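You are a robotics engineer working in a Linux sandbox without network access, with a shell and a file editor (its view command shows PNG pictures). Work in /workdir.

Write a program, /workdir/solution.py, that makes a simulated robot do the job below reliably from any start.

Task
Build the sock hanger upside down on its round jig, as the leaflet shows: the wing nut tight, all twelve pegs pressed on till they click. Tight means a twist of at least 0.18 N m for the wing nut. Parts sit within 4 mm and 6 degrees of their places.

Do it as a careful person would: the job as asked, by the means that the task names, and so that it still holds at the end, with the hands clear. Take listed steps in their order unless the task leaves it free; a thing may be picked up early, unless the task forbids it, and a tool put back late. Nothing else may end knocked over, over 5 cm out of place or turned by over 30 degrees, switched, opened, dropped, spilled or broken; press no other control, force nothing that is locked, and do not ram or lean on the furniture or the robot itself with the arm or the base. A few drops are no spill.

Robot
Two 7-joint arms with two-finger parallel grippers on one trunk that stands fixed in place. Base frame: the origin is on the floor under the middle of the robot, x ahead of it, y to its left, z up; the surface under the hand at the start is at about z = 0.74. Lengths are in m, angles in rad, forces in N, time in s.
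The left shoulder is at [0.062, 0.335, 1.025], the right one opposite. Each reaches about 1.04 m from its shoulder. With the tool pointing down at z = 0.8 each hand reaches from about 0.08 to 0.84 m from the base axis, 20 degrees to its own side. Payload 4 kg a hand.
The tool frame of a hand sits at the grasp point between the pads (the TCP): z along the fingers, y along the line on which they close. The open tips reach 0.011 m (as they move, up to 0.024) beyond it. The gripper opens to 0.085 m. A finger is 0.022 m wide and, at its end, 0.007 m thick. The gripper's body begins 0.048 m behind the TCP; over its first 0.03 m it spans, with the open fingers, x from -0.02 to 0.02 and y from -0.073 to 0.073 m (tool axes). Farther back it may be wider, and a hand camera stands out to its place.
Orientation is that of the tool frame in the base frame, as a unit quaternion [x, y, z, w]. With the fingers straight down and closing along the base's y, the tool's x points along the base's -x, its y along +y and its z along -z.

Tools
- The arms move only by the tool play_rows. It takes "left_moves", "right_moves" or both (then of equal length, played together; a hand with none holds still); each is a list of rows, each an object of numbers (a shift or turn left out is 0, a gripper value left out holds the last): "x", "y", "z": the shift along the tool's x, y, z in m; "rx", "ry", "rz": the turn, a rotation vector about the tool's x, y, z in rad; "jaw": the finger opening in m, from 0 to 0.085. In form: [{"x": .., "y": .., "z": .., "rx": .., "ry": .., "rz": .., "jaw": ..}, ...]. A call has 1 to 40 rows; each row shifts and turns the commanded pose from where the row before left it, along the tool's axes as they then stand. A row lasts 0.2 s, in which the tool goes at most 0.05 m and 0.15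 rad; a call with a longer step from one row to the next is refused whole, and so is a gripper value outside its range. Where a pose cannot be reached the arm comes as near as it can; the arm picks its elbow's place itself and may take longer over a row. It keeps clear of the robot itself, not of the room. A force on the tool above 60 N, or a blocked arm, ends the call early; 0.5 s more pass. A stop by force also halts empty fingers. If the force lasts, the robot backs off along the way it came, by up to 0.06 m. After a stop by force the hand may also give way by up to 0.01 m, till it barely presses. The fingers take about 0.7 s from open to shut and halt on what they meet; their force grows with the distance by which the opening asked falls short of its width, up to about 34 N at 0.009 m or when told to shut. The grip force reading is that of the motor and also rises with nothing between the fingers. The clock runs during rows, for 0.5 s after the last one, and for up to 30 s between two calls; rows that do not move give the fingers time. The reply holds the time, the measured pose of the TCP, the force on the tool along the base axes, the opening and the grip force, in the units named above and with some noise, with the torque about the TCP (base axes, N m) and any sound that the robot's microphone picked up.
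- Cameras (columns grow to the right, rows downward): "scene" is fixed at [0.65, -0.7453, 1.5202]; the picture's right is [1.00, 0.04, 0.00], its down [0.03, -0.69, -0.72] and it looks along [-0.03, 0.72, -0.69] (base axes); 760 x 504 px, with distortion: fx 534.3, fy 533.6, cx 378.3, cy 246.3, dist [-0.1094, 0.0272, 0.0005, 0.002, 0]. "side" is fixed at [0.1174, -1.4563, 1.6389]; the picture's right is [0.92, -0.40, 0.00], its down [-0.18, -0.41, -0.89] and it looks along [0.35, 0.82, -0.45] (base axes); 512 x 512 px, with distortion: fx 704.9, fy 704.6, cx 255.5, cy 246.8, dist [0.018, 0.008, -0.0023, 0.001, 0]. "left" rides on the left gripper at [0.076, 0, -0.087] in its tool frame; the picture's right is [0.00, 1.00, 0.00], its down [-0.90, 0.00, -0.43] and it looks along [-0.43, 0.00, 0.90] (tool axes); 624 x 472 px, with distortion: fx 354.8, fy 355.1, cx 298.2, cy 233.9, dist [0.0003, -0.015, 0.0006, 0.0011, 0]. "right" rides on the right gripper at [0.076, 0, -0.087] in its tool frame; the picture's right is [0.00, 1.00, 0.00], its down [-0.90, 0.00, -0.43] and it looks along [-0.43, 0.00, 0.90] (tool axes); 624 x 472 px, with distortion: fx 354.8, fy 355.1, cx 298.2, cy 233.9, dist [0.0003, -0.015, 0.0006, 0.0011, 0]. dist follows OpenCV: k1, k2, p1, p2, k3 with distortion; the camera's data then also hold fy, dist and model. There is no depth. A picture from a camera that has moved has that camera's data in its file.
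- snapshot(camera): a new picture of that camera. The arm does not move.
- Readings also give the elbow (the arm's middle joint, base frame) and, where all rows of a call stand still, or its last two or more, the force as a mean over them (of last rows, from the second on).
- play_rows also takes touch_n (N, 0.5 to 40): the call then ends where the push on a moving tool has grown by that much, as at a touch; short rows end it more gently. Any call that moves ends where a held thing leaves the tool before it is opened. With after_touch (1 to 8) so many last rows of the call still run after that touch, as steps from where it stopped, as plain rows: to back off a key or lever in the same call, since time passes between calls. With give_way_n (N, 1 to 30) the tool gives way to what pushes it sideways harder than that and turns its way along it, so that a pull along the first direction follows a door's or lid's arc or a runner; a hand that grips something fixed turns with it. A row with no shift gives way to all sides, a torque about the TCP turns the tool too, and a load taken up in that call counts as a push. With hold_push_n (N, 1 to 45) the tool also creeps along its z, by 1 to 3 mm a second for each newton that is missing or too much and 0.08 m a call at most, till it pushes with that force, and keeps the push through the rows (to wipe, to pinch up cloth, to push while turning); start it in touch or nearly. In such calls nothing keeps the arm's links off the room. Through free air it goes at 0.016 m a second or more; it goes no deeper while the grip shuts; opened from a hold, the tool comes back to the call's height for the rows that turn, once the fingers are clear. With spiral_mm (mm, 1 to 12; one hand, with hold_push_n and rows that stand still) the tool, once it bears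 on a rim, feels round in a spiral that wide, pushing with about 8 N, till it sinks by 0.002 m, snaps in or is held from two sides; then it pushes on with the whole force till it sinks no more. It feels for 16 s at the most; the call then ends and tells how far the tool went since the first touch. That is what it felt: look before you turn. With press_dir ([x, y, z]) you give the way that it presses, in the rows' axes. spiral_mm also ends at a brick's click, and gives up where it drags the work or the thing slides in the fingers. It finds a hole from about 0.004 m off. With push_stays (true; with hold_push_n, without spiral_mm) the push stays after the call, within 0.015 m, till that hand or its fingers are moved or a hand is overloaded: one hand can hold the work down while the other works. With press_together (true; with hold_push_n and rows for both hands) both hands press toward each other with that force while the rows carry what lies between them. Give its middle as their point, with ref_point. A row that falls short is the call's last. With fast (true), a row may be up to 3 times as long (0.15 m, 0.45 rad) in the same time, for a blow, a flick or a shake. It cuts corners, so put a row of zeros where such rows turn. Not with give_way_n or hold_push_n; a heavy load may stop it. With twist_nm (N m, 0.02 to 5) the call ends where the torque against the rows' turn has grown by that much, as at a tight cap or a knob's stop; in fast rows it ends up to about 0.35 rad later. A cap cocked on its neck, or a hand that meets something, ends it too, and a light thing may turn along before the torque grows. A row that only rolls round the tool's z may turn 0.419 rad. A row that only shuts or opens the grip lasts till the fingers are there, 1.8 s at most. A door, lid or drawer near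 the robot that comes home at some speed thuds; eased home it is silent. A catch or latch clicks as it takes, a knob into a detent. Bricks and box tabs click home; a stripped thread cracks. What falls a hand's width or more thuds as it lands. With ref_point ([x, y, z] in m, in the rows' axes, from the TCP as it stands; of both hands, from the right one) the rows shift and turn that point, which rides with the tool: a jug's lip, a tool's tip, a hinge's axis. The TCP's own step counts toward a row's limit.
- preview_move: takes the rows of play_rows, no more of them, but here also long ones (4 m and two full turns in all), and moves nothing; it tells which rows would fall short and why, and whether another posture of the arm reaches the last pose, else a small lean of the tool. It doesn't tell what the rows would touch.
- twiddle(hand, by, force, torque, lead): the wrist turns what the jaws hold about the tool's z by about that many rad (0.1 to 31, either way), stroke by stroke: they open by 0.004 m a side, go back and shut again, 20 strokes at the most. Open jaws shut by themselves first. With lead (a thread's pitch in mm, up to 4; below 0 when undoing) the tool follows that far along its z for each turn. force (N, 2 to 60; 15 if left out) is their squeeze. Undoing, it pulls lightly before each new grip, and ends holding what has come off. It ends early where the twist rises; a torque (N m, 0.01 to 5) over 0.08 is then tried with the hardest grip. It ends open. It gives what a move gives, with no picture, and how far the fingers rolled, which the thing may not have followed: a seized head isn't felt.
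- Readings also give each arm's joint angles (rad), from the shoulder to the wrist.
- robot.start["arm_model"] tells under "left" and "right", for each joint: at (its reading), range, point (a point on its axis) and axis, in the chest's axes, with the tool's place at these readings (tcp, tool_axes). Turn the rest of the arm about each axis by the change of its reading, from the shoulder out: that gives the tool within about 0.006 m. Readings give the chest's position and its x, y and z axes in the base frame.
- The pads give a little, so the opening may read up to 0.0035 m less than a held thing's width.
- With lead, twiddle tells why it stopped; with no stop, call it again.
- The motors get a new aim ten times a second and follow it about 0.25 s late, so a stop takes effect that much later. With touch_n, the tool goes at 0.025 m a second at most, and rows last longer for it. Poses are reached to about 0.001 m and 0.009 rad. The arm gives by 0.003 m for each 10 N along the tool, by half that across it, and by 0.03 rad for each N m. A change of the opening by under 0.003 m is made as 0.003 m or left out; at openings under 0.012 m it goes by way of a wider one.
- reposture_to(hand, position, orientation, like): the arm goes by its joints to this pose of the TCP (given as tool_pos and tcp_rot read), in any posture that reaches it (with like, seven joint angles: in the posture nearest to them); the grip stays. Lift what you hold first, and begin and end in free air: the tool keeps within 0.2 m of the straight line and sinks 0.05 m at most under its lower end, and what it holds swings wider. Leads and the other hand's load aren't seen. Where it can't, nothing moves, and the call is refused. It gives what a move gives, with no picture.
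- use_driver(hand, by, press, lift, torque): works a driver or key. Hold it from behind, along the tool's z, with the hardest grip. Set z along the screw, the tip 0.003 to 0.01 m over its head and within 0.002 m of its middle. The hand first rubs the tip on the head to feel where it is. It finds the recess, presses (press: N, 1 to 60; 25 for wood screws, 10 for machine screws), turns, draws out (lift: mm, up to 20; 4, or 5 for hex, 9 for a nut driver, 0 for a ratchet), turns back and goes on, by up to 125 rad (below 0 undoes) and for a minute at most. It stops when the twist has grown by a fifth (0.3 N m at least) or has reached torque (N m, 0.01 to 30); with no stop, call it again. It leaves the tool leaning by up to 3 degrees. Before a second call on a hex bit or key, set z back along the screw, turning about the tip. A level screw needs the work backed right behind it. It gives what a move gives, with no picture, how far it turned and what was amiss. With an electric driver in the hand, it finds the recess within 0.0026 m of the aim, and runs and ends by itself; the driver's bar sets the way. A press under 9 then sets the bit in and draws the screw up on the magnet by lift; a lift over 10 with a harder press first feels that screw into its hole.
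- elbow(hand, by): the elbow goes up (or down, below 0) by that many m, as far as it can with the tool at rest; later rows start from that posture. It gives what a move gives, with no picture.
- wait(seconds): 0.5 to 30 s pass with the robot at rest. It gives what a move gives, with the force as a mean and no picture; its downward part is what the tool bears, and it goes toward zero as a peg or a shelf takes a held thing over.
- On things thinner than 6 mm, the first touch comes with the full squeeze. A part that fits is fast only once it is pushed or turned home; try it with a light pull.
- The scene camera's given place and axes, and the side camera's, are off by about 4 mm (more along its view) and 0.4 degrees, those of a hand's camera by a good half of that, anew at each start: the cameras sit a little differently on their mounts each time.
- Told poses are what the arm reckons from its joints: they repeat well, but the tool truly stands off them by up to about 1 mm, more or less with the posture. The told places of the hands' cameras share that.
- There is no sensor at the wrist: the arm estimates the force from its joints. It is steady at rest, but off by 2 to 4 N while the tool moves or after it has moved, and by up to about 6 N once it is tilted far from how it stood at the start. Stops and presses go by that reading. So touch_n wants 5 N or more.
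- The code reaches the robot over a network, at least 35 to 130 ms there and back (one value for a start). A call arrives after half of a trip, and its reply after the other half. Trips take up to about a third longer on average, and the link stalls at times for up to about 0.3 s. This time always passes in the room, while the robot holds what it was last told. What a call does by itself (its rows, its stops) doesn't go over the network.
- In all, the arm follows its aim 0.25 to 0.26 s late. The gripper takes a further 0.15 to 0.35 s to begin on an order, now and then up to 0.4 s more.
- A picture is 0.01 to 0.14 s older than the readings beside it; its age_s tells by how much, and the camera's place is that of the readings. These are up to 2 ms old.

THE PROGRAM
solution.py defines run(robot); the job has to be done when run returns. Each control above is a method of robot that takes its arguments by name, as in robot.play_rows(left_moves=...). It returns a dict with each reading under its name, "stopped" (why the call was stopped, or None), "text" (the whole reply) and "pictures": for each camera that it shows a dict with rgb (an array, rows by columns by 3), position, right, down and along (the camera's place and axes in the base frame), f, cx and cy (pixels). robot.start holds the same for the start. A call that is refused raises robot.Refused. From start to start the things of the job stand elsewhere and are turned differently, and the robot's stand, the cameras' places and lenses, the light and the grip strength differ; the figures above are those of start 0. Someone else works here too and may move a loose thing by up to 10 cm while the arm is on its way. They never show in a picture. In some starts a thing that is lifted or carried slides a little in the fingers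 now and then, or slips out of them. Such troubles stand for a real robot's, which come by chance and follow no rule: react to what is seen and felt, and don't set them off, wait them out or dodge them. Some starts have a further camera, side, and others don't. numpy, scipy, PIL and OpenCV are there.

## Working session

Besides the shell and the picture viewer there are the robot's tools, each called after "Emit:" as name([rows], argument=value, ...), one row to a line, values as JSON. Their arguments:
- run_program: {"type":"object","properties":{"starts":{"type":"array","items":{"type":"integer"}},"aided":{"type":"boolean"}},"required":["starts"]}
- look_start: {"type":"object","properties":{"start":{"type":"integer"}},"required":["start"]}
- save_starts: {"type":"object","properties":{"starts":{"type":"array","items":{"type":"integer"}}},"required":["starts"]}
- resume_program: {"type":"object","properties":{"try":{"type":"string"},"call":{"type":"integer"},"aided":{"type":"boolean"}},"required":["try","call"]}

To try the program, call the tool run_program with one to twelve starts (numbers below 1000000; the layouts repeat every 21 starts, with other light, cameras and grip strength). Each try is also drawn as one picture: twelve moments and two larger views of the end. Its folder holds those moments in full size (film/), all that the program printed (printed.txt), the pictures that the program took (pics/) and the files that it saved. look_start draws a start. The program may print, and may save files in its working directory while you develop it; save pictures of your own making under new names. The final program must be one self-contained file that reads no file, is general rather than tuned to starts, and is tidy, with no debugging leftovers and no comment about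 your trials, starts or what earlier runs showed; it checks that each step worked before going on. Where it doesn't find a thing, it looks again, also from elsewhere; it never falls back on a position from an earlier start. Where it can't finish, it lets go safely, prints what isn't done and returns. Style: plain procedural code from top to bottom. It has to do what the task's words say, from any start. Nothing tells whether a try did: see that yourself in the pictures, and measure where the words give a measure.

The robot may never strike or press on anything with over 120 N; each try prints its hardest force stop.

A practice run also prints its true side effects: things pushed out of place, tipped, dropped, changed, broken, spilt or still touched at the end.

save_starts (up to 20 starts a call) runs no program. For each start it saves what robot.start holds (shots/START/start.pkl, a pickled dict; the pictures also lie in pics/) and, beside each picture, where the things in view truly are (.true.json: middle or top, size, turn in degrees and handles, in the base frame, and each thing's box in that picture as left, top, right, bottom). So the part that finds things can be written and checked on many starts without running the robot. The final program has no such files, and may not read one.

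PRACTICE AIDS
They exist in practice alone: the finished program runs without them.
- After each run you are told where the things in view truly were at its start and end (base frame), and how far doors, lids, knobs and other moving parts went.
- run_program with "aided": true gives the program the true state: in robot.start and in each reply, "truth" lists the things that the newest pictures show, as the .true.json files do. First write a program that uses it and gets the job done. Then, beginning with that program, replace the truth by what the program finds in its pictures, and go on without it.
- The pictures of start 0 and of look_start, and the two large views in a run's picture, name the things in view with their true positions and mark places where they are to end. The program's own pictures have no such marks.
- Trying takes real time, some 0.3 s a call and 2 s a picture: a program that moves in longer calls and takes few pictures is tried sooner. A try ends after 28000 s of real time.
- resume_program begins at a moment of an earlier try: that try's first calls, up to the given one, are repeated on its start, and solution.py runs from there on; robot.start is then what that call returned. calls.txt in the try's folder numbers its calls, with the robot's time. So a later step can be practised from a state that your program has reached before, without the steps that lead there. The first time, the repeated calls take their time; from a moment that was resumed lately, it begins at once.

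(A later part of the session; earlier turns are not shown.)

```bash
cd /workdir; cat src/z_debug.py; cat build.py; cat sm.py; python build.py
```

```text
# ================================================================ debug only
import pickle, sys, io, time as _time, traceback, base64
np.set_printoptions(precision=1, suppress=True, linewidth=200)
_LIMIT = 6000; _T0 = _time.time(); _LOG = open('log.txt', 'w'); _T = {'views': [], 'fits': [], 'calls': 0, 'depth': 0}
def log(*a): print('%4d' % _T['calls'], *a, file=_LOG, flush=True)
def p6(T): return np.r_[T[:3, 3] / MM, Rotation.from_matrix(T[:3, :3]).as_euler('ZYX') / DEG]
def t6(T): return p6(T @ DOWNWARD) * [1, 1, 1, 1, -1, 1]
_CONST = {k: v for k, v in list(globals().items()) if isinstance(v, dict) and k.isupper() and not k.startswith('_')}
_CONST.update({k + '.body': v['body'] for k, v in list(_CONST.items()) if 'body' in v})
class _P(pickle.Pickler):
    def persistent_id(self, o):
        if isinstance(o, _Proxy): return 'robot'
        if isinstance(o, dict):
            for k, v in _CONST.items():
                if v is o: return k
def _load(f, robot=None):
    class U(pickle.Unpickler):
        def persistent_load(self, k): return robot if k == 'robot' else _CONST[k]
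    return U(f).load()
class _Proxy:
    def __init__(s, r): s._r = r; s.start = r.start; s.Refused = r.Refused
    def __getattr__(s, n):
        f = getattr(s._r, n)
        def g(**k):
            assert _time.time() - _T0 < _LIMIT, 'dev limit'
            _T['calls'] += 1; r = f(**k); _T['last'] = r
            if n not in ('snapshot', 'preview_move'):
                hs = [h for h in ('left', 'right') if h + '_moves' in k or k.get('hand') == h] or ['right']; h = hs[0]
                known = ('time', 'chest', 'left_', 'right_', 'stopped')
                extra = [l for l in r['text'].split('\n') if not l.startswith(known) and 'joints allow' not in l]
                T = frame(r[h + '_tool_pos'], Rotation.from_quat(r[h + '_tcp_rot']).as_rotvec())
                log('   ', n[:4], h[0], len(k.get(h + '_moves', [])), t6(T), 'F', r[h + '_force'], 'Mz', r[h + '_moment'][2], 'w %.1f' % (r[h + '_opening'] / MM), 'j7', r[h + '_joint angles'][6],
                    't', r['time'], 'W%d' % (_time.time() - _T0), {a: b for a, b in k.items() if 'moves' not in a} or '', r['stopped'] or '', extra or '')
            return r
        return g
_make_view = make_view
def make_view(picture, hand):
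    v = _make_view(picture, hand); v['id'] = len(_T['views'])
    _T['views'].append((dict(picture), hand['mount error'], hand['opening'], _T['calls'])); return v
_locate = locate
def locate(views, part, pose, spread, others=(), pivot=None, **k):
    out, share = _locate(views, part, pose, spread, others, pivot, **k)
    if not _T['depth']:
        _T['fits'].append(dict(views=[v['id'] for v in views], part=part, pose=pose, spread=spread, others=others, pivot=pivot, k=k, out=out, share=share))
        ref = pivot if pivot is not None else frame(pose[:3, 3])
        log('  fit#%d v%d' % (len(_T['fits']) - 1, views[0]['id']), part['name'], 'held' if pivot is not None else '', p6(out), 'd', p6(inv(ref) @ out @ inv(pose) @ ref), 'share %.2f' % share)
    return out, share
def _wrap(name, quiet=False, after=None):
    if name not in globals(): return
    f = globals()[name]
    def g(*a, **k):
        if not quiet: log('>', name, *[x.get('name') or x.get('part', {}).get('name', '') for x in a if isinstance(x, dict) and 'robot' not in x])
        _T['depth'] += quiet
        try: r = f(*a, **k)
        finally: _T['depth'] -= quiet
        if after: after(r, *a)
        return r
    globals()[name] = g
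def _save(job, tag):
    _P(open('job_%04d_%s.pkl' % (_T['calls'], tag), 'wb')).dump(job)
def _loose(job): return [(t['part']['name'][0] + ('' if is_upright(t['pose']) else '/%d' % (np.arccos(t['pose'][2, 2]) / DEG)), *np.round(np.r_[middle_of(t)[:2] / MM, bottom_of(t) / MM, p6(t['pose'])[3]]).astype(int).tolist(), round(float(t.get('merit',0)), 2)) for t in job['loose']]
_wrap('search', True); _wrap('scan', True, lambda r, job, views, part, th: log('  scan v%d' % views[0]['id'], part['name'], th, 'missing', missing(job, part), 'W%d' % (_time.time() - _T0)))
_wrap('find_hub', True, lambda r, job, hand: (log('hub', p6(job['hub']), 'mount', p6(hand['mount error'])), _save(job, 'hub')))
_wrap('hunt', False, lambda r, job, hand, part: (log('loose', [t for t in _loose(job) if t[0][0] == part['name'][0]]), _save(job, 'hunt')))
_wrap('survey', False, lambda r, job, *a: (log('loose', [t for t in _loose(job) if t[0][0] in [p['name'][0] for p in a[1]]]), _save(job, 'survey')))
_wrap('fetch', False, lambda r, job, *a: _save(job, 'fetch'))
_wrap('note_loss', False, lambda r, job, *a: print('loss', _T['calls'], end='; '))
_wrap('follow_hub', True, lambda r, job, view, *a: log('  hub v%d' % view['id'], p6(job['hub'])[[0, 1, 3]], np.array([yaw_of(t['play']) / DEG for t in built(job, ARM)]), 's', ''.join('%d' % min(9, s * 10) for s in r)))
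_wrap('press', True, lambda r, job, hand, place, f: log('  pressed', np.array(off_place(job, hand, place)) / (MM, MM, DEG), '%.1f' % (off_place(job, hand, place)[1] / MM), job['heard']))
_wrap('line_up', False, lambda r, job, hand, place, h: log('  lined', r, np.array(off_place(job, hand, place)) / (MM, MM, DEG) if hand['load'] else ''))
_wrap('is_in_place', False, lambda r, *a: log('  in place', r))
for _n in ('pick_up', 'put_down', 'give_back', 'let_go', 'drag', 'press_on', 'change_hands', 'look_over'): _wrap(_n)
for _n in ('fill', 'straighten_arms'): _wrap(_n, False, lambda r, job, *a, n=_n: _save(job, n))
_run = run
def _finish():
    _P(open('trace.pkl', 'wb')).dump({'views': _T['views'], 'fits': _T['fits']})
def _resume(robot, blob, calls):
    job = _load(io.BytesIO(base64.b64decode(blob)), robot); _T['calls'] = calls
    for t in job['loose']: t.setdefault('merit', t.get('share'))
    if 'left_tool_pos' in robot.start: take_readings(job, robot.start)
    return job
def run(robot):
    try: (_body if '_body' in globals() else _run)(_Proxy(robot))
    except Exception: log(traceback.format_exc()); print(traceback.format_exc().splitlines()[-1][:100])
    finally: _finish()
"""build.py [final] | [job.pkl body.py]"""
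import sys,glob,base64,re
src=''.join(open(f).read() for f in sorted(glob.glob('/workdir/src/[a-y]_*.py')))
a=sys.argv[1:]
if a!=['final']:
    src+=open('/workdir/src/z_debug.py').read()
    if a and a[0].endswith('.py'): src+=open(a[0]).read()
    elif a:
        f=glob.glob(a[0])[0]; n=int(re.search(r'job_(\d+)',f).group(1)); print('resume at call',n)
        body=''.join('    '+l for l in open(a[1]))
        src+=f"\ndef _body(robot):\n    job=_resume(robot,{base64.b64encode(open(f,'rb').read())!r},{n}); left,right=job['left'],job['right']\n{body}\n"
open('/workdir/solution.py','w').write(src)
compile(src,'solution.py','exec')
# sm.py RUN: one-paragraph summary per start
import sys,glob,re,numpy as np
for f in sorted(sum((glob.glob(f'/workdir/runs/{a}*/log.txt') for a in sys.argv[1:]),[])):
    L=open(f).read().split('\n'); ev=[]; npress=0; snaps=0; ok=0; skew=''; last=''; W=''; pre=''
    for i,l in enumerate(L):
        c=l[:4].strip()
        if re.search(r'> (pick_up|put_down|line_up|press_on|drag|let_go)',l): last=l.split('> ')[1].replace(' right','').replace(' left','')
        if '> note_loss' in l: ev.append(f'LOSS@{c}({last})')
        if ' DROP ' in l: ev.append(f'DROP@{c}:'+l.split()[2])
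        if '> give_back' in l: ev.append(f'back@{c}')
        if '> put_down' in l: ev.append(f'put@{c}:{l.split()[-1]}')
        if '> drag' in l: ev.append(f'drag@{c}')
        if 'lined False' in l: ev.append(f'unlined@{c}')
        if 'in place False' in l: ev.append(f'NOTIN@{c}')
        if 'in place True' in l: ok+=1
        if ' scan ' in l and 'True' in l and not (ev and ev[-1].startswith('hunt')): ev.append(f'hunt@{c}')
        if 'pressed' in l:
            npress+=1; snaps+='snap' in l
            if 'snap' not in l: ev.append(f'nosnap@{c}:'+l.split(']')[1].strip())
        if 'heard' in l and 'snap' not in l and 'play' in l: ev.append(f'heard@{c}:'+l.split('heard')[1][:16].strip(":' ]"))
        if 'above 60' in l or 'blocked' in l: ev.append(f'STOP@{c}')
        if 'Traceback' in l: ev.append('CRASH '+L[-3][:100]+L[-2][:100])
        if ' hub v' in l: skew=l.split('] [')[1].split(']')[0]
        if '> straighten' in l: pre=skew
        if '> fill' in l and pre and '>' not in pre: pre+=' > '+skew
        m=re.search(r' W(\d+)',l); W=m.group(1) if m else W
    print(f.split('/')[-2],f'W{W} ok{ok} snaps{snaps}/{npress} skew',re.sub(' +',' ',pre),'|',' '.join(ev[:40]))
```

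Emit:
run_program(starts=[8,15,21,35,38,39,44,45,46,47,48,49])

```text
start 8: the program ran to its end; ended at 1268 s after 657 calls; force stops 0; side effects: none; picture: runs/029_start8/film.png
truly, at the start (base frame, m): hanger arm middle [0.535, 0.233, 0.75], turned 93.0 degrees; hanger arm middle [0.581, 0.279, 0.75], turned 89.0 degrees; hanger arm middle [0.638, 0.25, 0.75], turned 90.0 degrees; hanger arm middle [0.684, 0.248, 0.75], turned 99.0 degrees; hanger arm middle [0.856, 0.159, 0.75], turned 109.0 degrees; hanger arm middle [0.758, 0.259, 0.75], turned 89.0 degrees; hub cover middle [0.819, -0.248, 0.744], turned -72.0 degrees; hanger peg middle [0.555, -0.218, 0.784], turned -90.0 degrees; hanger peg middle [0.555, -0.266, 0.784], turned -90.0 degrees; hanger peg middle [0.555, -0.314, 0.784], turned -90.0 degrees; hanger peg middle [0.555, -0.362, 0.784], turned -90.0 degrees; hanger peg middle [0.61, -0.218, 0.784], turned -90.0 degrees; hanger peg middle [0.61, -0.266, 0.784], turned -90.0 degrees; hanger peg middle [0.61, -0.314, 0.784], turned -90.0 degrees; hanger peg middle [0.61, -0.362, 0.784], turned -90.0 degrees; hanger peg middle [0.665, -0.218, 0.784], turned -90.0 degrees
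truly, at the end (base frame, m): hanger arm middle [0.754, -0.045, 0.833], turned -32.0 degrees; hanger arm middle [0.757, 0.036, 0.833], turned 28.0 degrees; hanger arm middle [0.613, -0.04, 0.833], turned -152.0 degrees; hanger arm middle [0.688, 0.08, 0.833], turned 88.0 degrees; hanger arm middle [0.681, -0.083, 0.833], turned -93.0 degrees; hanger arm middle [0.616, 0.042, 0.833], turned 148.0 degrees; hub cover middle [0.685, -0.001, 0.838], turned -19.0 degrees; hanger peg middle [0.755, -0.046, 0.868], turned -32.0 degrees; hanger peg middle [0.611, -0.041, 0.868], turned -151.0 degrees; hanger peg middle [0.8, -0.074, 0.868], turned 147.0 degrees; hanger peg middle [0.565, -0.066, 0.868], turned 29.0 degrees; hanger peg middle [0.688, 0.082, 0.868], turned -92.0 degrees; hanger peg middle [0.681, -0.085, 0.868], turned 87.0 degrees; hanger peg middle [0.69, 0.134, 0.868], turned 88.0 degrees; hanger peg middle [0.57, 0.071, 0.868], turned -31.0 degrees; hanger peg middle [0.759, 0.037, 0.868], turned 28.0 degrees
loss 108;

start 15: the program ran to its end; ended at 1289 s after 658 calls; force stops 0; side effects: none; picture: runs/029_start15/film.png
truly, at the start (base frame, m): hanger arm middle [0.514, 0.293, 0.75], turned 95.0 degrees; hanger arm middle [0.578, 0.218, 0.75], turned 79.0 degrees; hanger arm middle [0.627, 0.262, 0.75], turned 94.0 degrees; hanger arm middle [0.666, 0.241, 0.75], turned 88.0 degrees; hanger arm middle [0.731, 0.251, 0.75], turned 86.0 degrees; hanger arm middle [0.767, 0.257, 0.75], turned 91.0 degrees; hub cover middle [0.859, -0.24, 0.744], turned -87.0 degrees; hanger peg middle [0.555, -0.218, 0.784], turned -90.0 degrees; hanger peg middle [0.555, -0.266, 0.784], turned -90.0 degrees; hanger peg middle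 [0.555, -0.314, 0.784], turned -90.0 degrees; hanger peg middle [0.555, -0.362, 0.784], turned -90.0 degrees; hanger peg middle [0.61, -0.218, 0.784], turned -90.0 degrees; hanger peg middle [0.61, -0.266, 0.784], turned -90.0 degrees; hanger peg middle [0.61, -0.314, 0.784], turned -90.0 degrees; hanger peg middle [0.61, -0.362, 0.784], turned -90.0 degrees; hanger peg middle [0.665, -0.218, 0.784], turned -90.0 degrees
truly, at the end (base frame, m): hanger arm middle [0.755, -0.041, 0.833], turned -32.0 degrees; hanger arm middle [0.758, 0.041, 0.833], turned 28.0 degrees; hanger arm middle [0.616, 0.047, 0.833], turned 147.0 degrees; hanger arm middle [0.688, 0.084, 0.833], turned 88.0 degrees; hanger arm middle [0.612, -0.035, 0.833], turned -152.0 degrees; hanger arm middle [0.682, -0.079, 0.833], turned -92.0 degrees; hub cover middle [0.685, 0.003, 0.838], turned -64.0 degrees; hanger peg middle [0.756, -0.042, 0.868], turned 148.0 degrees; hanger peg middle [0.611, -0.036, 0.868], turned -152.0 degrees; hanger peg middle [0.8, -0.069, 0.868], turned -32.0 degrees; hanger peg middle [0.564, -0.061, 0.869], turned 28.0 degrees; hanger peg middle [0.688, 0.086, 0.868], turned -91.0 degrees; hanger peg middle [0.681, -0.081, 0.868], turned 88.0 degrees; hanger peg middle [0.69, 0.138, 0.868], turned 89.0 degrees; hanger peg middle [0.68, -0.133, 0.868], turned 87.0 degrees; hanger peg middle [0.759, 0.041, 0.868], turned 28.0 degrees
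loss 49; loss 126;

start 21: the program ran to its end; ended at 1296 s after 664 calls; force stops 0; side effects: none; picture: runs/029_start21/film.png
truly, at the start (base frame, m): hanger arm middle [0.512, 0.276, 0.75], turned 88.0 degrees; hanger arm middle [0.566, 0.163, 0.75], turned 110.0 degrees; hanger arm middle [0.628, 0.294, 0.75], turned 83.0 degrees; hanger arm middle [0.686, 0.257, 0.75], turned 86.0 degrees; hanger arm middle [0.844, 0.207, 0.75], turned 98.0 degrees; hanger arm middle [0.788, 0.227, 0.75], turned 87.0 degrees; hub cover middle [0.765, -0.194, 0.744], turned -100.0 degrees; hanger peg middle [0.555, -0.218, 0.784], turned -90.0 degrees; hanger peg middle [0.555, -0.266, 0.784], turned -90.0 degrees; hanger peg middle [0.555, -0.314, 0.784], turned -90.0 degrees; hanger peg middle [0.555, -0.362, 0.784], turned -90.0 degrees; hanger peg middle [0.61, -0.218, 0.784], turned -90.0 degrees; hanger peg middle [0.61, -0.266, 0.784], turned -90.0 degrees; hanger peg middle [0.61, -0.314, 0.784], turned -90.0 degrees; hanger peg middle [0.61, -0.362, 0.784], turned -90.0 degrees; hanger peg middle [0.665, -0.218, 0.784], turned -90.0 degrees
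truly, at the end (base frame, m): hanger arm middle [0.755, 0.042, 0.833], turned 30.0 degrees; hanger arm middle [0.613, -0.04, 0.833], turned -151.0 degrees; hanger arm middle [0.756, -0.041, 0.833], turned -30.0 degrees; hanger arm middle [0.685, 0.082, 0.833], turned 90.0 degrees; hanger arm middle [0.614, 0.041, 0.833], turned 150.0 degrees; hanger arm middle [0.684, -0.081, 0.833], turned -91.0 degrees; hub cover middle [0.684, 0.0, 0.838], turned -19.0 degrees; hanger peg middle [0.685, 0.084, 0.868], turned 90.0 degrees; hanger peg middle [0.612, -0.041, 0.868], turned -150.0 degrees; hanger peg middle [0.685, 0.136, 0.868], turned 90.0 degrees; hanger peg middle [0.566, -0.067, 0.868], turned -149.0 degrees; hanger peg middle [0.757, -0.042, 0.868], turned -30.0 degrees; hanger peg middle [0.612, 0.042, 0.868], turned 149.0 degrees; hanger peg middle [0.802, -0.068, 0.868], turned 149.0 degrees; hanger peg middle [0.567, 0.068, 0.868], turned 150.0 degrees; hanger peg middle [0.757, 0.043, 0.868], turned -149.0 degrees
loss 118; loss 155; loss 206; loss 222;

start 35: the program ran to its end; ended at 1127 s after 621 calls; force stops 0; side effects: none; picture: runs/029_start35/film.png
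truly, at the start (base frame, m): hanger arm middle [0.542, 0.323, 0.75], turned 88.0 degrees; hanger arm middle [0.582, 0.169, 0.75], turned 101.0 degrees; hanger arm middle [0.609, 0.32, 0.75], turned 71.0 degrees; hanger arm middle [0.683, 0.252, 0.75], turned 96.0 degrees; hanger arm middle [0.862, 0.148, 0.75], turned 59.0 degrees; hanger arm middle [0.742, 0.255, 0.75], turned 107.0 degrees; hub cover middle [0.766, -0.198, 0.744], turned -98.0 degrees; hanger peg middle [0.555, -0.218, 0.784], turned -90.0 degrees; hanger peg middle [0.555, -0.266, 0.784], turned -90.0 degrees; hanger peg middle [0.555, -0.314, 0.784], turned -90.0 degrees; hanger peg middle [0.555, -0.362, 0.784], turned -90.0 degrees; hanger peg middle [0.61, -0.218, 0.784], turned -90.0 degrees; hanger peg middle [0.61, -0.266, 0.784], turned -90.0 degrees; hanger peg middle [0.61, -0.314, 0.784], turned -90.0 degrees; hanger peg middle [0.61, -0.362, 0.784], turned -90.0 degrees; hanger peg middle [0.665, -0.218, 0.784], turned -90.0 degrees
truly, at the end (base frame, m): hanger arm middle [0.758, 0.037, 0.833], turned 27.0 degrees; hanger arm middle [0.616, 0.042, 0.833], turned 147.0 degrees; hanger arm middle [0.755, -0.044, 0.833], turned -31.0 degrees; hanger arm middle [0.688, 0.081, 0.833], turned 88.0 degrees; hanger arm middle [0.685, -0.084, 0.833], turned -90.0 degrees; hanger arm middle [0.614, -0.041, 0.833], turned -151.0 degrees; hub cover middle [0.685, -0.001, 0.838], turned -20.0 degrees; hanger peg middle [0.757, -0.045, 0.868], turned 149.0 degrees; hanger peg middle [0.612, -0.042, 0.868], turned -151.0 degrees; hanger peg middle [0.802, -0.072, 0.868], turned -32.0 degrees; hanger peg middle [0.566, -0.068, 0.868], turned -151.0 degrees; hanger peg middle [0.688, 0.083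, 0.868], turned -92.0 degrees; hanger peg middle [0.685, -0.086, 0.868], turned 89.0 degrees; hanger peg middle [0.69, 0.135, 0.868], turned 88.0 degrees; hanger peg middle [0.57, 0.071, 0.868], turned -32.0 degrees; hanger peg middle [0.759, 0.038, 0.868], turned 28.0 degrees
loss 121;

start 38: the program ran to its end; ended at 1304 s after 651 calls; force stops 0; side effects: none; picture: runs/029_start38/film.png
truly, at the start (base frame, m): hanger arm middle [0.534, 0.226, 0.75], turned 80.0 degrees; hanger arm middle [0.592, 0.249, 0.75], turned 94.0 degrees; hanger arm middle [0.637, 0.293, 0.75], turned 85.0 degrees; hanger arm middle [0.674, 0.249, 0.75], turned 91.0 degrees; hanger arm middle [0.715, 0.302, 0.75], turned 84.0 degrees; hanger arm middle [0.847, 0.299, 0.75], turned 69.0 degrees; hub cover middle [0.775, -0.2, 0.744], turned -103.0 degrees; hanger peg middle [0.555, -0.218, 0.784], turned -90.0 degrees; hanger peg middle [0.555, -0.266, 0.784], turned -90.0 degrees; hanger peg middle [0.555, -0.314, 0.784], turned -90.0 degrees; hanger peg middle [0.555, -0.362, 0.784], turned -90.0 degrees; hanger peg middle [0.61, -0.218, 0.784], turned -90.0 degrees; hanger peg middle [0.61, -0.266, 0.784], turned -90.0 degrees; hanger peg middle [0.61, -0.314, 0.784], turned -90.0 degrees; hanger peg middle [0.61, -0.362, 0.784], turned -90.0 degrees; hanger peg middle [0.665, -0.218, 0.784], turned -90.0 degrees
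truly, at the end (base frame, m): hanger arm middle [0.754, -0.045, 0.833], turned -33.0 degrees; hanger arm middle [0.69, 0.081, 0.833], turned 86.0 degrees; hanger arm middle [0.758, 0.036, 0.833], turned 26.0 degrees; hanger arm middle [0.611, -0.037, 0.833], turned -154.0 degrees; hanger arm middle [0.68, -0.082, 0.833], turned -94.0 degrees; hanger arm middle [0.617, 0.045, 0.833], turned 146.0 degrees; hub cover middle [0.685, 0.0, 0.838], turned -50.0 degrees; hanger peg middle [0.756, -0.047, 0.868], turned -32.0 degrees; hanger peg middle [0.609, -0.038, 0.868], turned -154.0 degrees; hanger peg middle [0.8, -0.074, 0.868], turned 147.0 degrees; hanger peg middle [0.563, -0.061, 0.868], turned -154.0 degrees; hanger peg middle [0.69, 0.083, 0.868], turned -94.0 degrees; hanger peg middle [0.68, -0.085, 0.868], turned 86.0 degrees; hanger peg middle [0.694, 0.135, 0.868], turned 87.0 degrees; hanger peg middle [0.676, -0.136, 0.868], turned 86.0 degrees; hanger peg middle [0.76, 0.036, 0.868], turned 26.0 degrees
loss 135; loss 184;

start 39: the program ran to its end; ended at 1250 s after 674 calls; force stops 0; side effects: none; picture: runs/029_start39/film.png
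truly, at the start (base frame, m): hanger arm middle [0.529, 0.298, 0.75], turned 84.0 degrees; hanger arm middle [0.584, 0.292, 0.75], turned 90.0 degrees; hanger arm middle [0.621, 0.295, 0.75], turned 94.0 degrees; hanger arm middle [0.675, 0.243, 0.75], turned 83.0 degrees; hanger arm middle [0.723, 0.246, 0.75], turned 91.0 degrees; hanger arm middle [0.768, 0.252, 0.75], turned 91.0 degrees; hub cover middle [0.801, -0.236, 0.744], turned -90.0 degrees; hanger peg middle [0.555, -0.218, 0.784], turned -90.0 degrees; hanger peg middle [0.555, -0.266, 0.784], turned -90.0 degrees; hanger peg middle [0.555, -0.314, 0.784], turned -90.0 degrees; hanger peg middle [0.555, -0.362, 0.784], turned -90.0 degrees; hanger peg middle [0.61, -0.218, 0.784], turned -90.0 degrees; hanger peg middle [0.61, -0.266, 0.784], turned -90.0 degrees; hanger peg middle [0.61, -0.314, 0.784], turned -90.0 degrees; hanger peg middle [0.61, -0.362, 0.784], turned -90.0 degrees; hanger peg middle [0.665, -0.218, 0.784], turned -90.0 degrees
truly, at the end (base frame, m): hanger arm middle [0.683, -0.081, 0.833], turned -91.0 degrees; hanger arm middle [0.757, 0.039, 0.833], turned 28.0 degrees; hanger arm middle [0.754, -0.042, 0.833], turned -32.0 degrees; hanger arm middle [0.688, 0.083, 0.833], turned 88.0 degrees; hanger arm middle [0.612, -0.038, 0.833], turned -151.0 degrees; hanger arm middle [0.615, 0.044, 0.833], turned 148.0 degrees; hub cover middle [0.684, 0.001, 0.838], turned -63.0 degrees; hanger peg middle [0.756, -0.043, 0.868], turned 148.0 degrees; hanger peg middle [0.611, -0.039, 0.868], turned 30.0 degrees; hanger peg middle [0.689, 0.137, 0.868], turned -91.0 degrees; hanger peg middle [0.565, -0.065, 0.868], turned 28.0 degrees; hanger peg middle [0.687, 0.085, 0.868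], turned 88.0 degrees; hanger peg middle [0.613, 0.045, 0.868], turned -32.0 degrees; hanger peg middle [0.8, -0.071, 0.868], turned -34.0 degrees; hanger peg middle [0.569, 0.073, 0.868], turned -32.0 degrees; hanger peg middle [0.759, 0.04, 0.868], turned -153.0 degrees
loss 591; loss 615; loss 633;

start 44: the program ran to its end; ended at 1290 s after 623 calls; force stops 0; side effects: none; picture: runs/029_start44/film.png
truly, at the start (base frame, m): hanger arm middle [0.518, 0.229, 0.75], turned 86.0 degrees; hanger arm middle [0.573, 0.322, 0.75], turned 78.0 degrees; hanger arm middle [0.628, 0.229, 0.75], turned 94.0 degrees; hanger arm middle [0.68, 0.275, 0.75], turned 96.0 degrees; hanger arm middle [0.812, 0.186, 0.75], turned 87.0 degrees; hanger arm middle [0.754, 0.213, 0.75], turned 88.0 degrees; hub cover middle [0.838, -0.168, 0.744], turned -75.0 degrees; hanger peg middle [0.555, -0.218, 0.784], turned -90.0 degrees; hanger peg middle [0.555, -0.266, 0.784], turned -90.0 degrees; hanger peg middle [0.555, -0.314, 0.784], turned -90.0 degrees; hanger peg middle [0.555, -0.362, 0.784], turned -90.0 degrees; hanger peg middle [0.61, -0.218, 0.784], turned -90.0 degrees; hanger peg middle [0.61, -0.266, 0.784], turned -90.0 degrees; hanger peg middle [0.61, -0.314, 0.784], turned -90.0 degrees; hanger peg middle [0.61, -0.362, 0.784], turned -90.0 degrees; hanger peg middle [0.665, -0.218, 0.784], turned -90.0 degrees
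truly, at the end (base frame, m): hanger arm middle [0.681, -0.081, 0.833], turned -93.0 degrees; hanger arm middle [0.755, -0.041, 0.833], turned -31.0 degrees; hanger arm middle [0.613, -0.037, 0.833], turned -152.0 degrees; hanger arm middle [0.688, 0.083, 0.833], turned 88.0 degrees; hanger arm middle [0.758, 0.039, 0.833], turned 28.0 degrees; hanger arm middle [0.616, 0.044, 0.833], turned 148.0 degrees; hub cover middle [0.686, 0.001, 0.838], turned -110.0 degrees; hanger peg middle [0.757, -0.042, 0.868], turned 149.0 degrees; hanger peg middle [0.611, -0.038, 0.868], turned -152.0 degrees; hanger peg middle [0.801, -0.069, 0.868], turned 148.0 degrees; hanger peg middle [0.564, -0.063, 0.868], turned -152.0 degrees; hanger peg middle [0.688, 0.085, 0.868], turned -91.0 degrees; hanger peg middle [0.681, -0.083, 0.868], turned 87.0 degrees; hanger peg middle [0.69, 0.137, 0.868], turned -91.0 degrees; hanger peg middle [0.678, -0.135, 0.868], turned 86.0 degrees; hanger peg middle [0.76, 0.04, 0.868], turned 28.0 degrees
loss 30; loss 69; loss 199;

start 45: the program ran to its end; ended at 1566 s after 763 calls; force stops 0; side effects: none; picture: runs/029_start45/film.png
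truly, at the start (base frame, m): hanger arm middle [0.515, 0.312, 0.75], turned 90.0 degrees; hanger arm middle [0.568, 0.305, 0.75], turned 83.0 degrees; hanger arm middle [0.616, 0.309, 0.75], turned 89.0 degrees; hanger arm middle [0.67, 0.318, 0.75], turned 83.0 degrees; hanger arm middle [0.831, 0.271, 0.75], turned 105.0 degrees; hanger arm middle [0.745, 0.285, 0.75], turned 70.0 degrees; hub cover middle [0.737, -0.178, 0.744], turned -65.0 degrees; hanger peg middle [0.555, -0.218, 0.784], turned -90.0 degrees; hanger peg middle [0.555, -0.266, 0.784], turned -90.0 degrees; hanger peg middle [0.555, -0.314, 0.784], turned -90.0 degrees; hanger peg middle [0.555, -0.362, 0.784], turned -90.0 degrees; hanger peg middle [0.61, -0.218, 0.784], turned -90.0 degrees; hanger peg middle [0.61, -0.266, 0.784], turned -90.0 degrees; hanger peg middle [0.61, -0.314, 0.784], turned -90.0 degrees; hanger peg middle [0.61, -0.362, 0.784], turned -90.0 degrees; hanger peg middle [0.665, -0.218, 0.784], turned -90.0 degrees
truly, at the end (base frame, m): hanger arm middle [0.689, 0.083, 0.833], turned 88.0 degrees; hanger arm middle [0.683, -0.08, 0.833], turned -92.0 degrees; hanger arm middle [0.754, -0.042, 0.833], turned -33.0 degrees; hanger arm middle [0.759, 0.039, 0.833], turned 27.0 degrees; hanger arm middle [0.617, 0.046, 0.833], turned 148.0 degrees; hanger arm middle [0.613, -0.036, 0.833], turned -152.0 degrees; hub cover middle [0.686, 0.001, 0.838], turned -134.0 degrees; hanger peg middle [0.756, -0.043, 0.868], turned 147.0 degrees; hanger peg middle [0.611, -0.037, 0.868], turned -153.0 degrees; hanger peg middle [0.8, -0.072, 0.868], turned -34.0 degrees; hanger peg middle [0.564, -0.062, 0.868], turned 29.0 degrees; hanger peg middle [0.689, 0.085,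 0.868], turned -92.0 degrees; hanger peg middle [0.683, -0.082, 0.868], turned 88.0 degrees; hanger peg middle [0.691, 0.137, 0.868], turned 89.0 degrees; hanger peg middle [0.571, 0.075, 0.868], turned -32.0 degrees; hanger peg middle [0.76, 0.04, 0.868], turned 27.0 degrees
loss 36; loss 134; loss 148; loss 162; loss 176; loss 190; loss 204;

start 46: the program ran to its end; ended at 1252 s after 658 calls; force stops 0; side effects: none; picture: runs/029_start46/film.png
truly, at the start (base frame, m): hanger arm middle [0.539, 0.296, 0.75], turned 90.0 degrees; hanger arm middle [0.589, 0.294, 0.75], turned 85.0 degrees; hanger arm middle [0.636, 0.302, 0.75], turned 85.0 degrees; hanger arm middle [0.687, 0.317, 0.75], turned 89.0 degrees; hanger arm middle [0.73, 0.326, 0.75], turned 85.0 degrees; hanger arm middle [0.811, 0.302, 0.75], turned 72.0 degrees; hub cover middle [0.82, -0.169, 0.744], turned -90.0 degrees; hanger peg middle [0.555, -0.218, 0.784], turned -90.0 degrees; hanger peg middle [0.555, -0.266, 0.784], turned -90.0 degrees; hanger peg middle [0.555, -0.314, 0.784], turned -90.0 degrees; hanger peg middle [0.555, -0.362, 0.784], turned -90.0 degrees; hanger peg middle [0.61, -0.218, 0.784], turned -90.0 degrees; hanger peg middle [0.61, -0.266, 0.784], turned -90.0 degrees; hanger peg middle [0.61, -0.314, 0.784], turned -90.0 degrees; hanger peg middle [0.61, -0.362, 0.784], turned -90.0 degrees; hanger peg middle [0.665, -0.218, 0.784], turned -90.0 degrees
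truly, at the end (base frame, m): hanger arm middle [0.69, 0.082, 0.833], turned 87.0 degrees; hanger arm middle [0.759, 0.037, 0.833], turned 27.0 degrees; hanger arm middle [0.754, -0.044, 0.833], turned -32.0 degrees; hanger arm middle [0.681, -0.082, 0.833], turned -93.0 degrees; hanger arm middle [0.613, -0.037, 0.833], turned -153.0 degrees; hanger arm middle [0.617, 0.045, 0.833], turned 146.0 degrees; hub cover middle [0.685, -0.001, 0.838], turned -124.0 degrees; hanger peg middle [0.756, -0.045, 0.868], turned -32.0 degrees; hanger peg middle [0.611, -0.038, 0.868], turned -153.0 degrees; hanger peg middle [0.8, -0.073, 0.868], turned -34.0 degrees; hanger peg middle [0.564, -0.061, 0.868], turned 27.0 degrees; hanger peg middle [0.69, 0.084, 0.868], turned -92.0 degrees; hanger peg middle [0.681, -0.084, 0.868], turned 87.0 degrees; hanger peg middle [0.693, 0.136, 0.868], turned -92.0 degrees; hanger peg middle [0.679, -0.136, 0.868], turned 87.0 degrees; hanger peg middle [0.76, 0.038, 0.868], turned -153.0 degrees
loss 133;

start 47: the program ran to its end; ended at 1462 s after 726 calls; force stops 0; side effects: none; picture: runs/029_start47/film.png
truly, at the start (base frame, m): hanger arm middle [0.526, 0.302, 0.75], turned 80.0 degrees; hanger arm middle [0.59, 0.33, 0.75], turned 92.0 degrees; hanger arm middle [0.637, 0.245, 0.75], turned 86.0 degrees; hanger arm middle [0.685, 0.294, 0.75], turned 93.0 degrees; hanger arm middle [0.743, 0.271, 0.75], turned 89.0 degrees; hanger arm middle [0.841, 0.308, 0.75], turned 90.0 degrees; hub cover middle [0.763, -0.203, 0.744], turned -103.0 degrees; hanger peg middle [0.555, -0.218, 0.784], turned -90.0 degrees; hanger peg middle [0.555, -0.266, 0.784], turned -90.0 degrees; hanger peg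 middle [0.555, -0.314, 0.784], turned -90.0 degrees; hanger peg middle [0.555, -0.362, 0.784], turned -90.0 degrees; hanger peg middle [0.61, -0.218, 0.784], turned -90.0 degrees; hanger peg middle [0.61, -0.266, 0.784], turned -90.0 degrees; hanger peg middle [0.61, -0.314, 0.784], turned -90.0 degrees; hanger peg middle [0.61, -0.362, 0.784], turned -90.0 degrees; hanger peg middle [0.665, -0.218, 0.784], turned -90.0 degrees
truly, at the end (base frame, m): hanger arm middle [0.758, 0.035, 0.833], turned 27.0 degrees; hanger arm middle [0.681, -0.084, 0.833], turned -93.0 degrees; hanger arm middle [0.689, 0.08, 0.833], turned 87.0 degrees; hanger arm middle [0.755, -0.045, 0.833], turned -32.0 degrees; hanger arm middle [0.612, -0.04, 0.833], turned -152.0 degrees; hanger arm middle [0.616, 0.043, 0.833], turned 147.0 degrees; hub cover middle [0.685, -0.002, 0.838], turned -18.0 degrees; hanger peg middle [0.757, -0.046, 0.868], turned 148.0 degrees; hanger peg middle [0.61, -0.041, 0.868], turned 28.0 degrees; hanger peg middle [0.691, 0.134, 0.868], turned -92.0 degrees; hanger peg middle [0.564, -0.065, 0.868], turned 27.0 degrees; hanger peg middle [0.689, 0.081, 0.868], turned 88.0 degrees; hanger peg middle [0.68, -0.086, 0.868], turned 87.0 degrees; hanger peg middle [0.802, -0.073, 0.868], turned -32.0 degrees; hanger peg middle [0.678, -0.138, 0.869], turned 87.0 degrees; hanger peg middle [0.76, 0.036, 0.868], turned 27.0 degrees
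loss 100; loss 168; loss 212;

start 48: the program ran to its end; ended at 1246 s after 658 calls; force stops 0; side effects: none; picture: runs/029_start48/film.png
truly, at the start (base frame, m): hanger arm middle [0.54, 0.312, 0.75], turned 89.0 degrees; hanger arm middle [0.584, 0.286, 0.75], turned 91.0 degrees; hanger arm middle [0.627, 0.301, 0.75], turned 86.0 degrees; hanger arm middle [0.684, 0.302, 0.75], turned 94.0 degrees; hanger arm middle [0.825, 0.249, 0.75], turned 97.0 degrees; hanger arm middle [0.744, 0.207, 0.75], turned 91.0 degrees; hub cover middle [0.782, -0.239, 0.744], turned -97.0 degrees; hanger peg middle [0.555, -0.218, 0.784], turned -90.0 degrees; hanger peg middle [0.555, -0.266, 0.784], turned -90.0 degrees; hanger peg middle [0.555, -0.314, 0.784], turned -90.0 degrees; hanger peg middle [0.555, -0.362, 0.784], turned -90.0 degrees; hanger peg middle [0.61, -0.218, 0.784], turned -90.0 degrees; hanger peg middle [0.61, -0.266, 0.784], turned -90.0 degrees; hanger peg middle [0.61, -0.314, 0.784], turned -90.0 degrees; hanger peg middle [0.61, -0.362, 0.784], turned -90.0 degrees; hanger peg middle [0.665, -0.218, 0.784], turned -90.0 degrees
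truly, at the end (base frame, m): hanger arm middle [0.613, -0.039, 0.833], turned -152.0 degrees; hanger arm middle [0.758, 0.039, 0.833], turned 28.0 degrees; hanger arm middle [0.683, -0.081, 0.833], turned -92.0 degrees; hanger arm middle [0.755, -0.042, 0.833], turned -32.0 degrees; hanger arm middle [0.615, 0.044, 0.833], turned 148.0 degrees; hanger arm middle [0.687, 0.083, 0.833], turned 88.0 degrees; hub cover middle [0.685, 0.001, 0.838], turned -35.0 degrees; hanger peg middle [0.687, 0.085, 0.868], turned -91.0 degrees; hanger peg middle [0.611, -0.04, 0.868], turned -151.0 degrees; hanger peg middle [0.689, 0.137, 0.868], turned 88.0 degrees; hanger peg middle [0.565, -0.064, 0.868], turned -152.0 degrees; hanger peg middle [0.756, -0.043, 0.868], turned 148.0 degrees; hanger peg middle [0.613, 0.045, 0.868], turned 149.0 degrees; hanger peg middle [0.8, -0.071, 0.868], turned 148.0 degrees; hanger peg middle [0.569, 0.073, 0.868], turned -31.0 degrees; hanger peg middle [0.759, 0.04, 0.868], turned 27.0 degrees
loss 133;

start 49: the program ran to its end; ended at 1220 s after 650 calls; force stops 0; side effects: none; picture: runs/029_start49/film.png
truly, at the start (base frame, m): hanger arm middle [0.518, 0.2, 0.75], turned 96.0 degrees; hanger arm middle [0.588, 0.227, 0.75], turned 90.0 degrees; hanger arm middle [0.633, 0.303, 0.75], turned 98.0 degrees; hanger arm middle [0.69, 0.199, 0.75], turned 87.0 degrees; hanger arm middle [0.732, 0.204, 0.75], turned 93.0 degrees; hanger arm middle [0.843, 0.28, 0.75], turned 96.0 degrees; hub cover middle [0.75, -0.22, 0.744], turned -110.0 degrees; hanger peg middle [0.555, -0.218, 0.784], turned -90.0 degrees; hanger peg middle [0.555, -0.266, 0.784], turned -90.0 degrees; hanger peg middle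 [0.555, -0.314, 0.784], turned -90.0 degrees; hanger peg middle [0.555, -0.362, 0.784], turned -90.0 degrees; hanger peg middle [0.61, -0.218, 0.784], turned -90.0 degrees; hanger peg middle [0.61, -0.266, 0.784], turned -90.0 degrees; hanger peg middle [0.61, -0.314, 0.784], turned -90.0 degrees; hanger peg middle [0.61, -0.362, 0.784], turned -90.0 degrees; hanger peg middle [0.665, -0.218, 0.784], turned -90.0 degrees
truly, at the end (base frame, m): hanger arm middle [0.755, -0.041, 0.833], turned -32.0 degrees; hanger arm middle [0.616, 0.045, 0.833], turned 148.0 degrees; hanger arm middle [0.758, 0.04, 0.833], turned 28.0 degrees; hanger arm middle [0.689, 0.083, 0.833], turned 88.0 degrees; hanger arm middle [0.613, -0.036, 0.833], turned -152.0 degrees; hanger arm middle [0.683, -0.08, 0.833], turned -92.0 degrees; hub cover middle [0.685, 0.001, 0.838], turned -28.0 degrees; hanger peg middle [0.756, -0.042, 0.868], turned 147.0 degrees; hanger peg middle [0.611, -0.037, 0.868], turned -152.0 degrees; hanger peg middle [0.8, -0.07, 0.869], turned -32.0 degrees; hanger peg middle [0.565, -0.062, 0.868], turned -153.0 degrees; hanger peg middle [0.689, 0.085, 0.868], turned -91.0 degrees; hanger peg middle [0.683, -0.082, 0.868], turned -91.0 degrees; hanger peg middle [0.691, 0.137, 0.868], turned -91.0 degrees; hanger peg middle [0.681, -0.134, 0.868], turned 88.0 degrees; hanger peg middle [0.76, 0.041, 0.868], turned 27.0 degrees
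```

```bash
cd /workdir; python sm.py 029; cp -r src tmp/src_029; cat runs/029_start*/printed.txt | cut -c1-200
```

```text
029_start15 W1884 ok19 snaps12/12 skew  0.5 -0.1 -0.3 0.4 0.8 -0.9 > 0.1 0.1 -0.5 0.7 0.9 -0.  | LOSS@49(pick_up arm ) hunt@55 put@119:arm LOSS@126(pick_up arm ) hunt@132 put@156:arm put@207:nut
029_start21 W1874 ok19 snaps12/12 skew  0.1 2.6 -0.6 0.5 -2. -0.7 > -0.8 -0.5 -0.9 -0. -1.1 -0.3 | put@111:arm LOSS@118(pick_up arm ) hunt@124 put@148:arm LOSS@155(pick_up arm ) hunt@161 put@205:nut LOSS@206(put_down wing nut) hunt@214 put@221:nut LOSS@222(put_down wing nut) hunt@230 put@243:nut
029_start35 W1626 ok19 snaps12/12 skew -0.5 0.1 -0.2 0.2 -1.5 0.6 > -1. 0.4 0.2 -0.3 -1.1 1.1 | LOSS@121(pick_up arm ) put@128:arm put@177:nut
029_start38 W1804 ok19 snaps12/12 skew 6.6 5.9 6.1 5.7 5.7 4.9 > -0.1 1. -0. -0.3 -0.2 0.1 | put@128:arm LOSS@135(pick_up arm ) hunt@141 LOSS@184(line_up wing nut) unlined@186 hunt@196
029_start39 W1619 ok19 snaps12/12 skew -0.4 -0.3 -1.3 -0.4 0.2 -0.4 > -1. -0.1 -1.1 -0.6 0.3 -0.2 | put@124:arm put@173:nut LOSS@591(line_up peg) unlined@593 hunt@603 put@610:peg LOSS@615(let_go) hunt@621 put@628:peg LOSS@633(let_go) hunt@639 put@646:peg
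029_start44 W1938 ok19 snaps12/12 skew  0.3 2.1 0.1 0.4 -1.6 0.9 > 0.1 0.8 0.2 0.4 -1.2 0.4 | LOSS@30(pick_up arm ) hunt@36 heard@69:thud LOSS@69(line_up arm) unlined@71 hunt@81 put@138:arm put@169:arm LOSS@199(line_up arm) unlined@201 hunt@211
029_start45 W2188 ok19 snaps12/12 skew -1.7 -1.4 -0.3 -0.4 -0.9 -0.1 > -0.9 -0.9 0.6 -0.1 -0.1 0.3 | LOSS@36(line_up arm) unlined@38 hunt@48 LOSS@134(pick_up arm ) hunt@142 LOSS@148(pick_up arm ) hunt@156 LOSS@162(pick_up arm ) hunt@170 LOSS@176(pick_up arm ) hunt@184 LOSS@190(pick_up arm ) hunt@198 LOSS@204(pick_up arm ) hunt@212 put@219:arm put@252:arm put@305:nut
029_start46 W1781 ok19 snaps12/12 skew  0.6 0.7 -0.3 0.2 0. -0.1 > 0.8 1.1 0.5 -0.1 -0.2 -0.9 | put@126:arm LOSS@133(pick_up arm ) hunt@139 put@185:nut
029_start47 W2047 ok19 snaps12/12 skew  0.7 0.7 1.1 -0.4 -1.2 0.2 > 0.7 1. 1.5 0. -0. 0.4 | LOSS@100(pick_up arm ) hunt@106 put@136:arm LOSS@168(pick_up cover ) hunt@176 unlined@207 back@207 put@207:nut LOSS@212(let_go) hunt@222
029_start48 W1808 ok19 snaps12/12 skew -0.1 -0.8 -1.5 -0.4 0. 0.6 > -0.9 -0.7 -1.2 -0.6 -0.2 -0.1 | put@126:arm LOSS@133(pick_up arm ) hunt@139 put@185:nut
029_start49 W1767 ok19 snaps12/12 skew 4.5 2.9 1.8 1.7 3.4 0.5 > 0.4 0.5 1.1 1.3 1.4 1.  | hunt@20 put@142:arm
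029_start8 W1725 ok19 snaps12/12 skew  0.5 0.3 -0.1 -0.1 0.6 -1.3 > 0.2 0.7 0.7 0.4 0.9 -0.2 | LOSS@108(line_up arm) unlined@110 hunt@120 put@150:arm
loss 49; loss 126; loss 118; loss 155; loss 206; loss 222; loss 121; loss 135; loss 184; loss 591; loss 615; loss 633; loss 30; loss 69; loss 199; loss 36; loss 134; loss 148; loss 162; loss 176; loss
```

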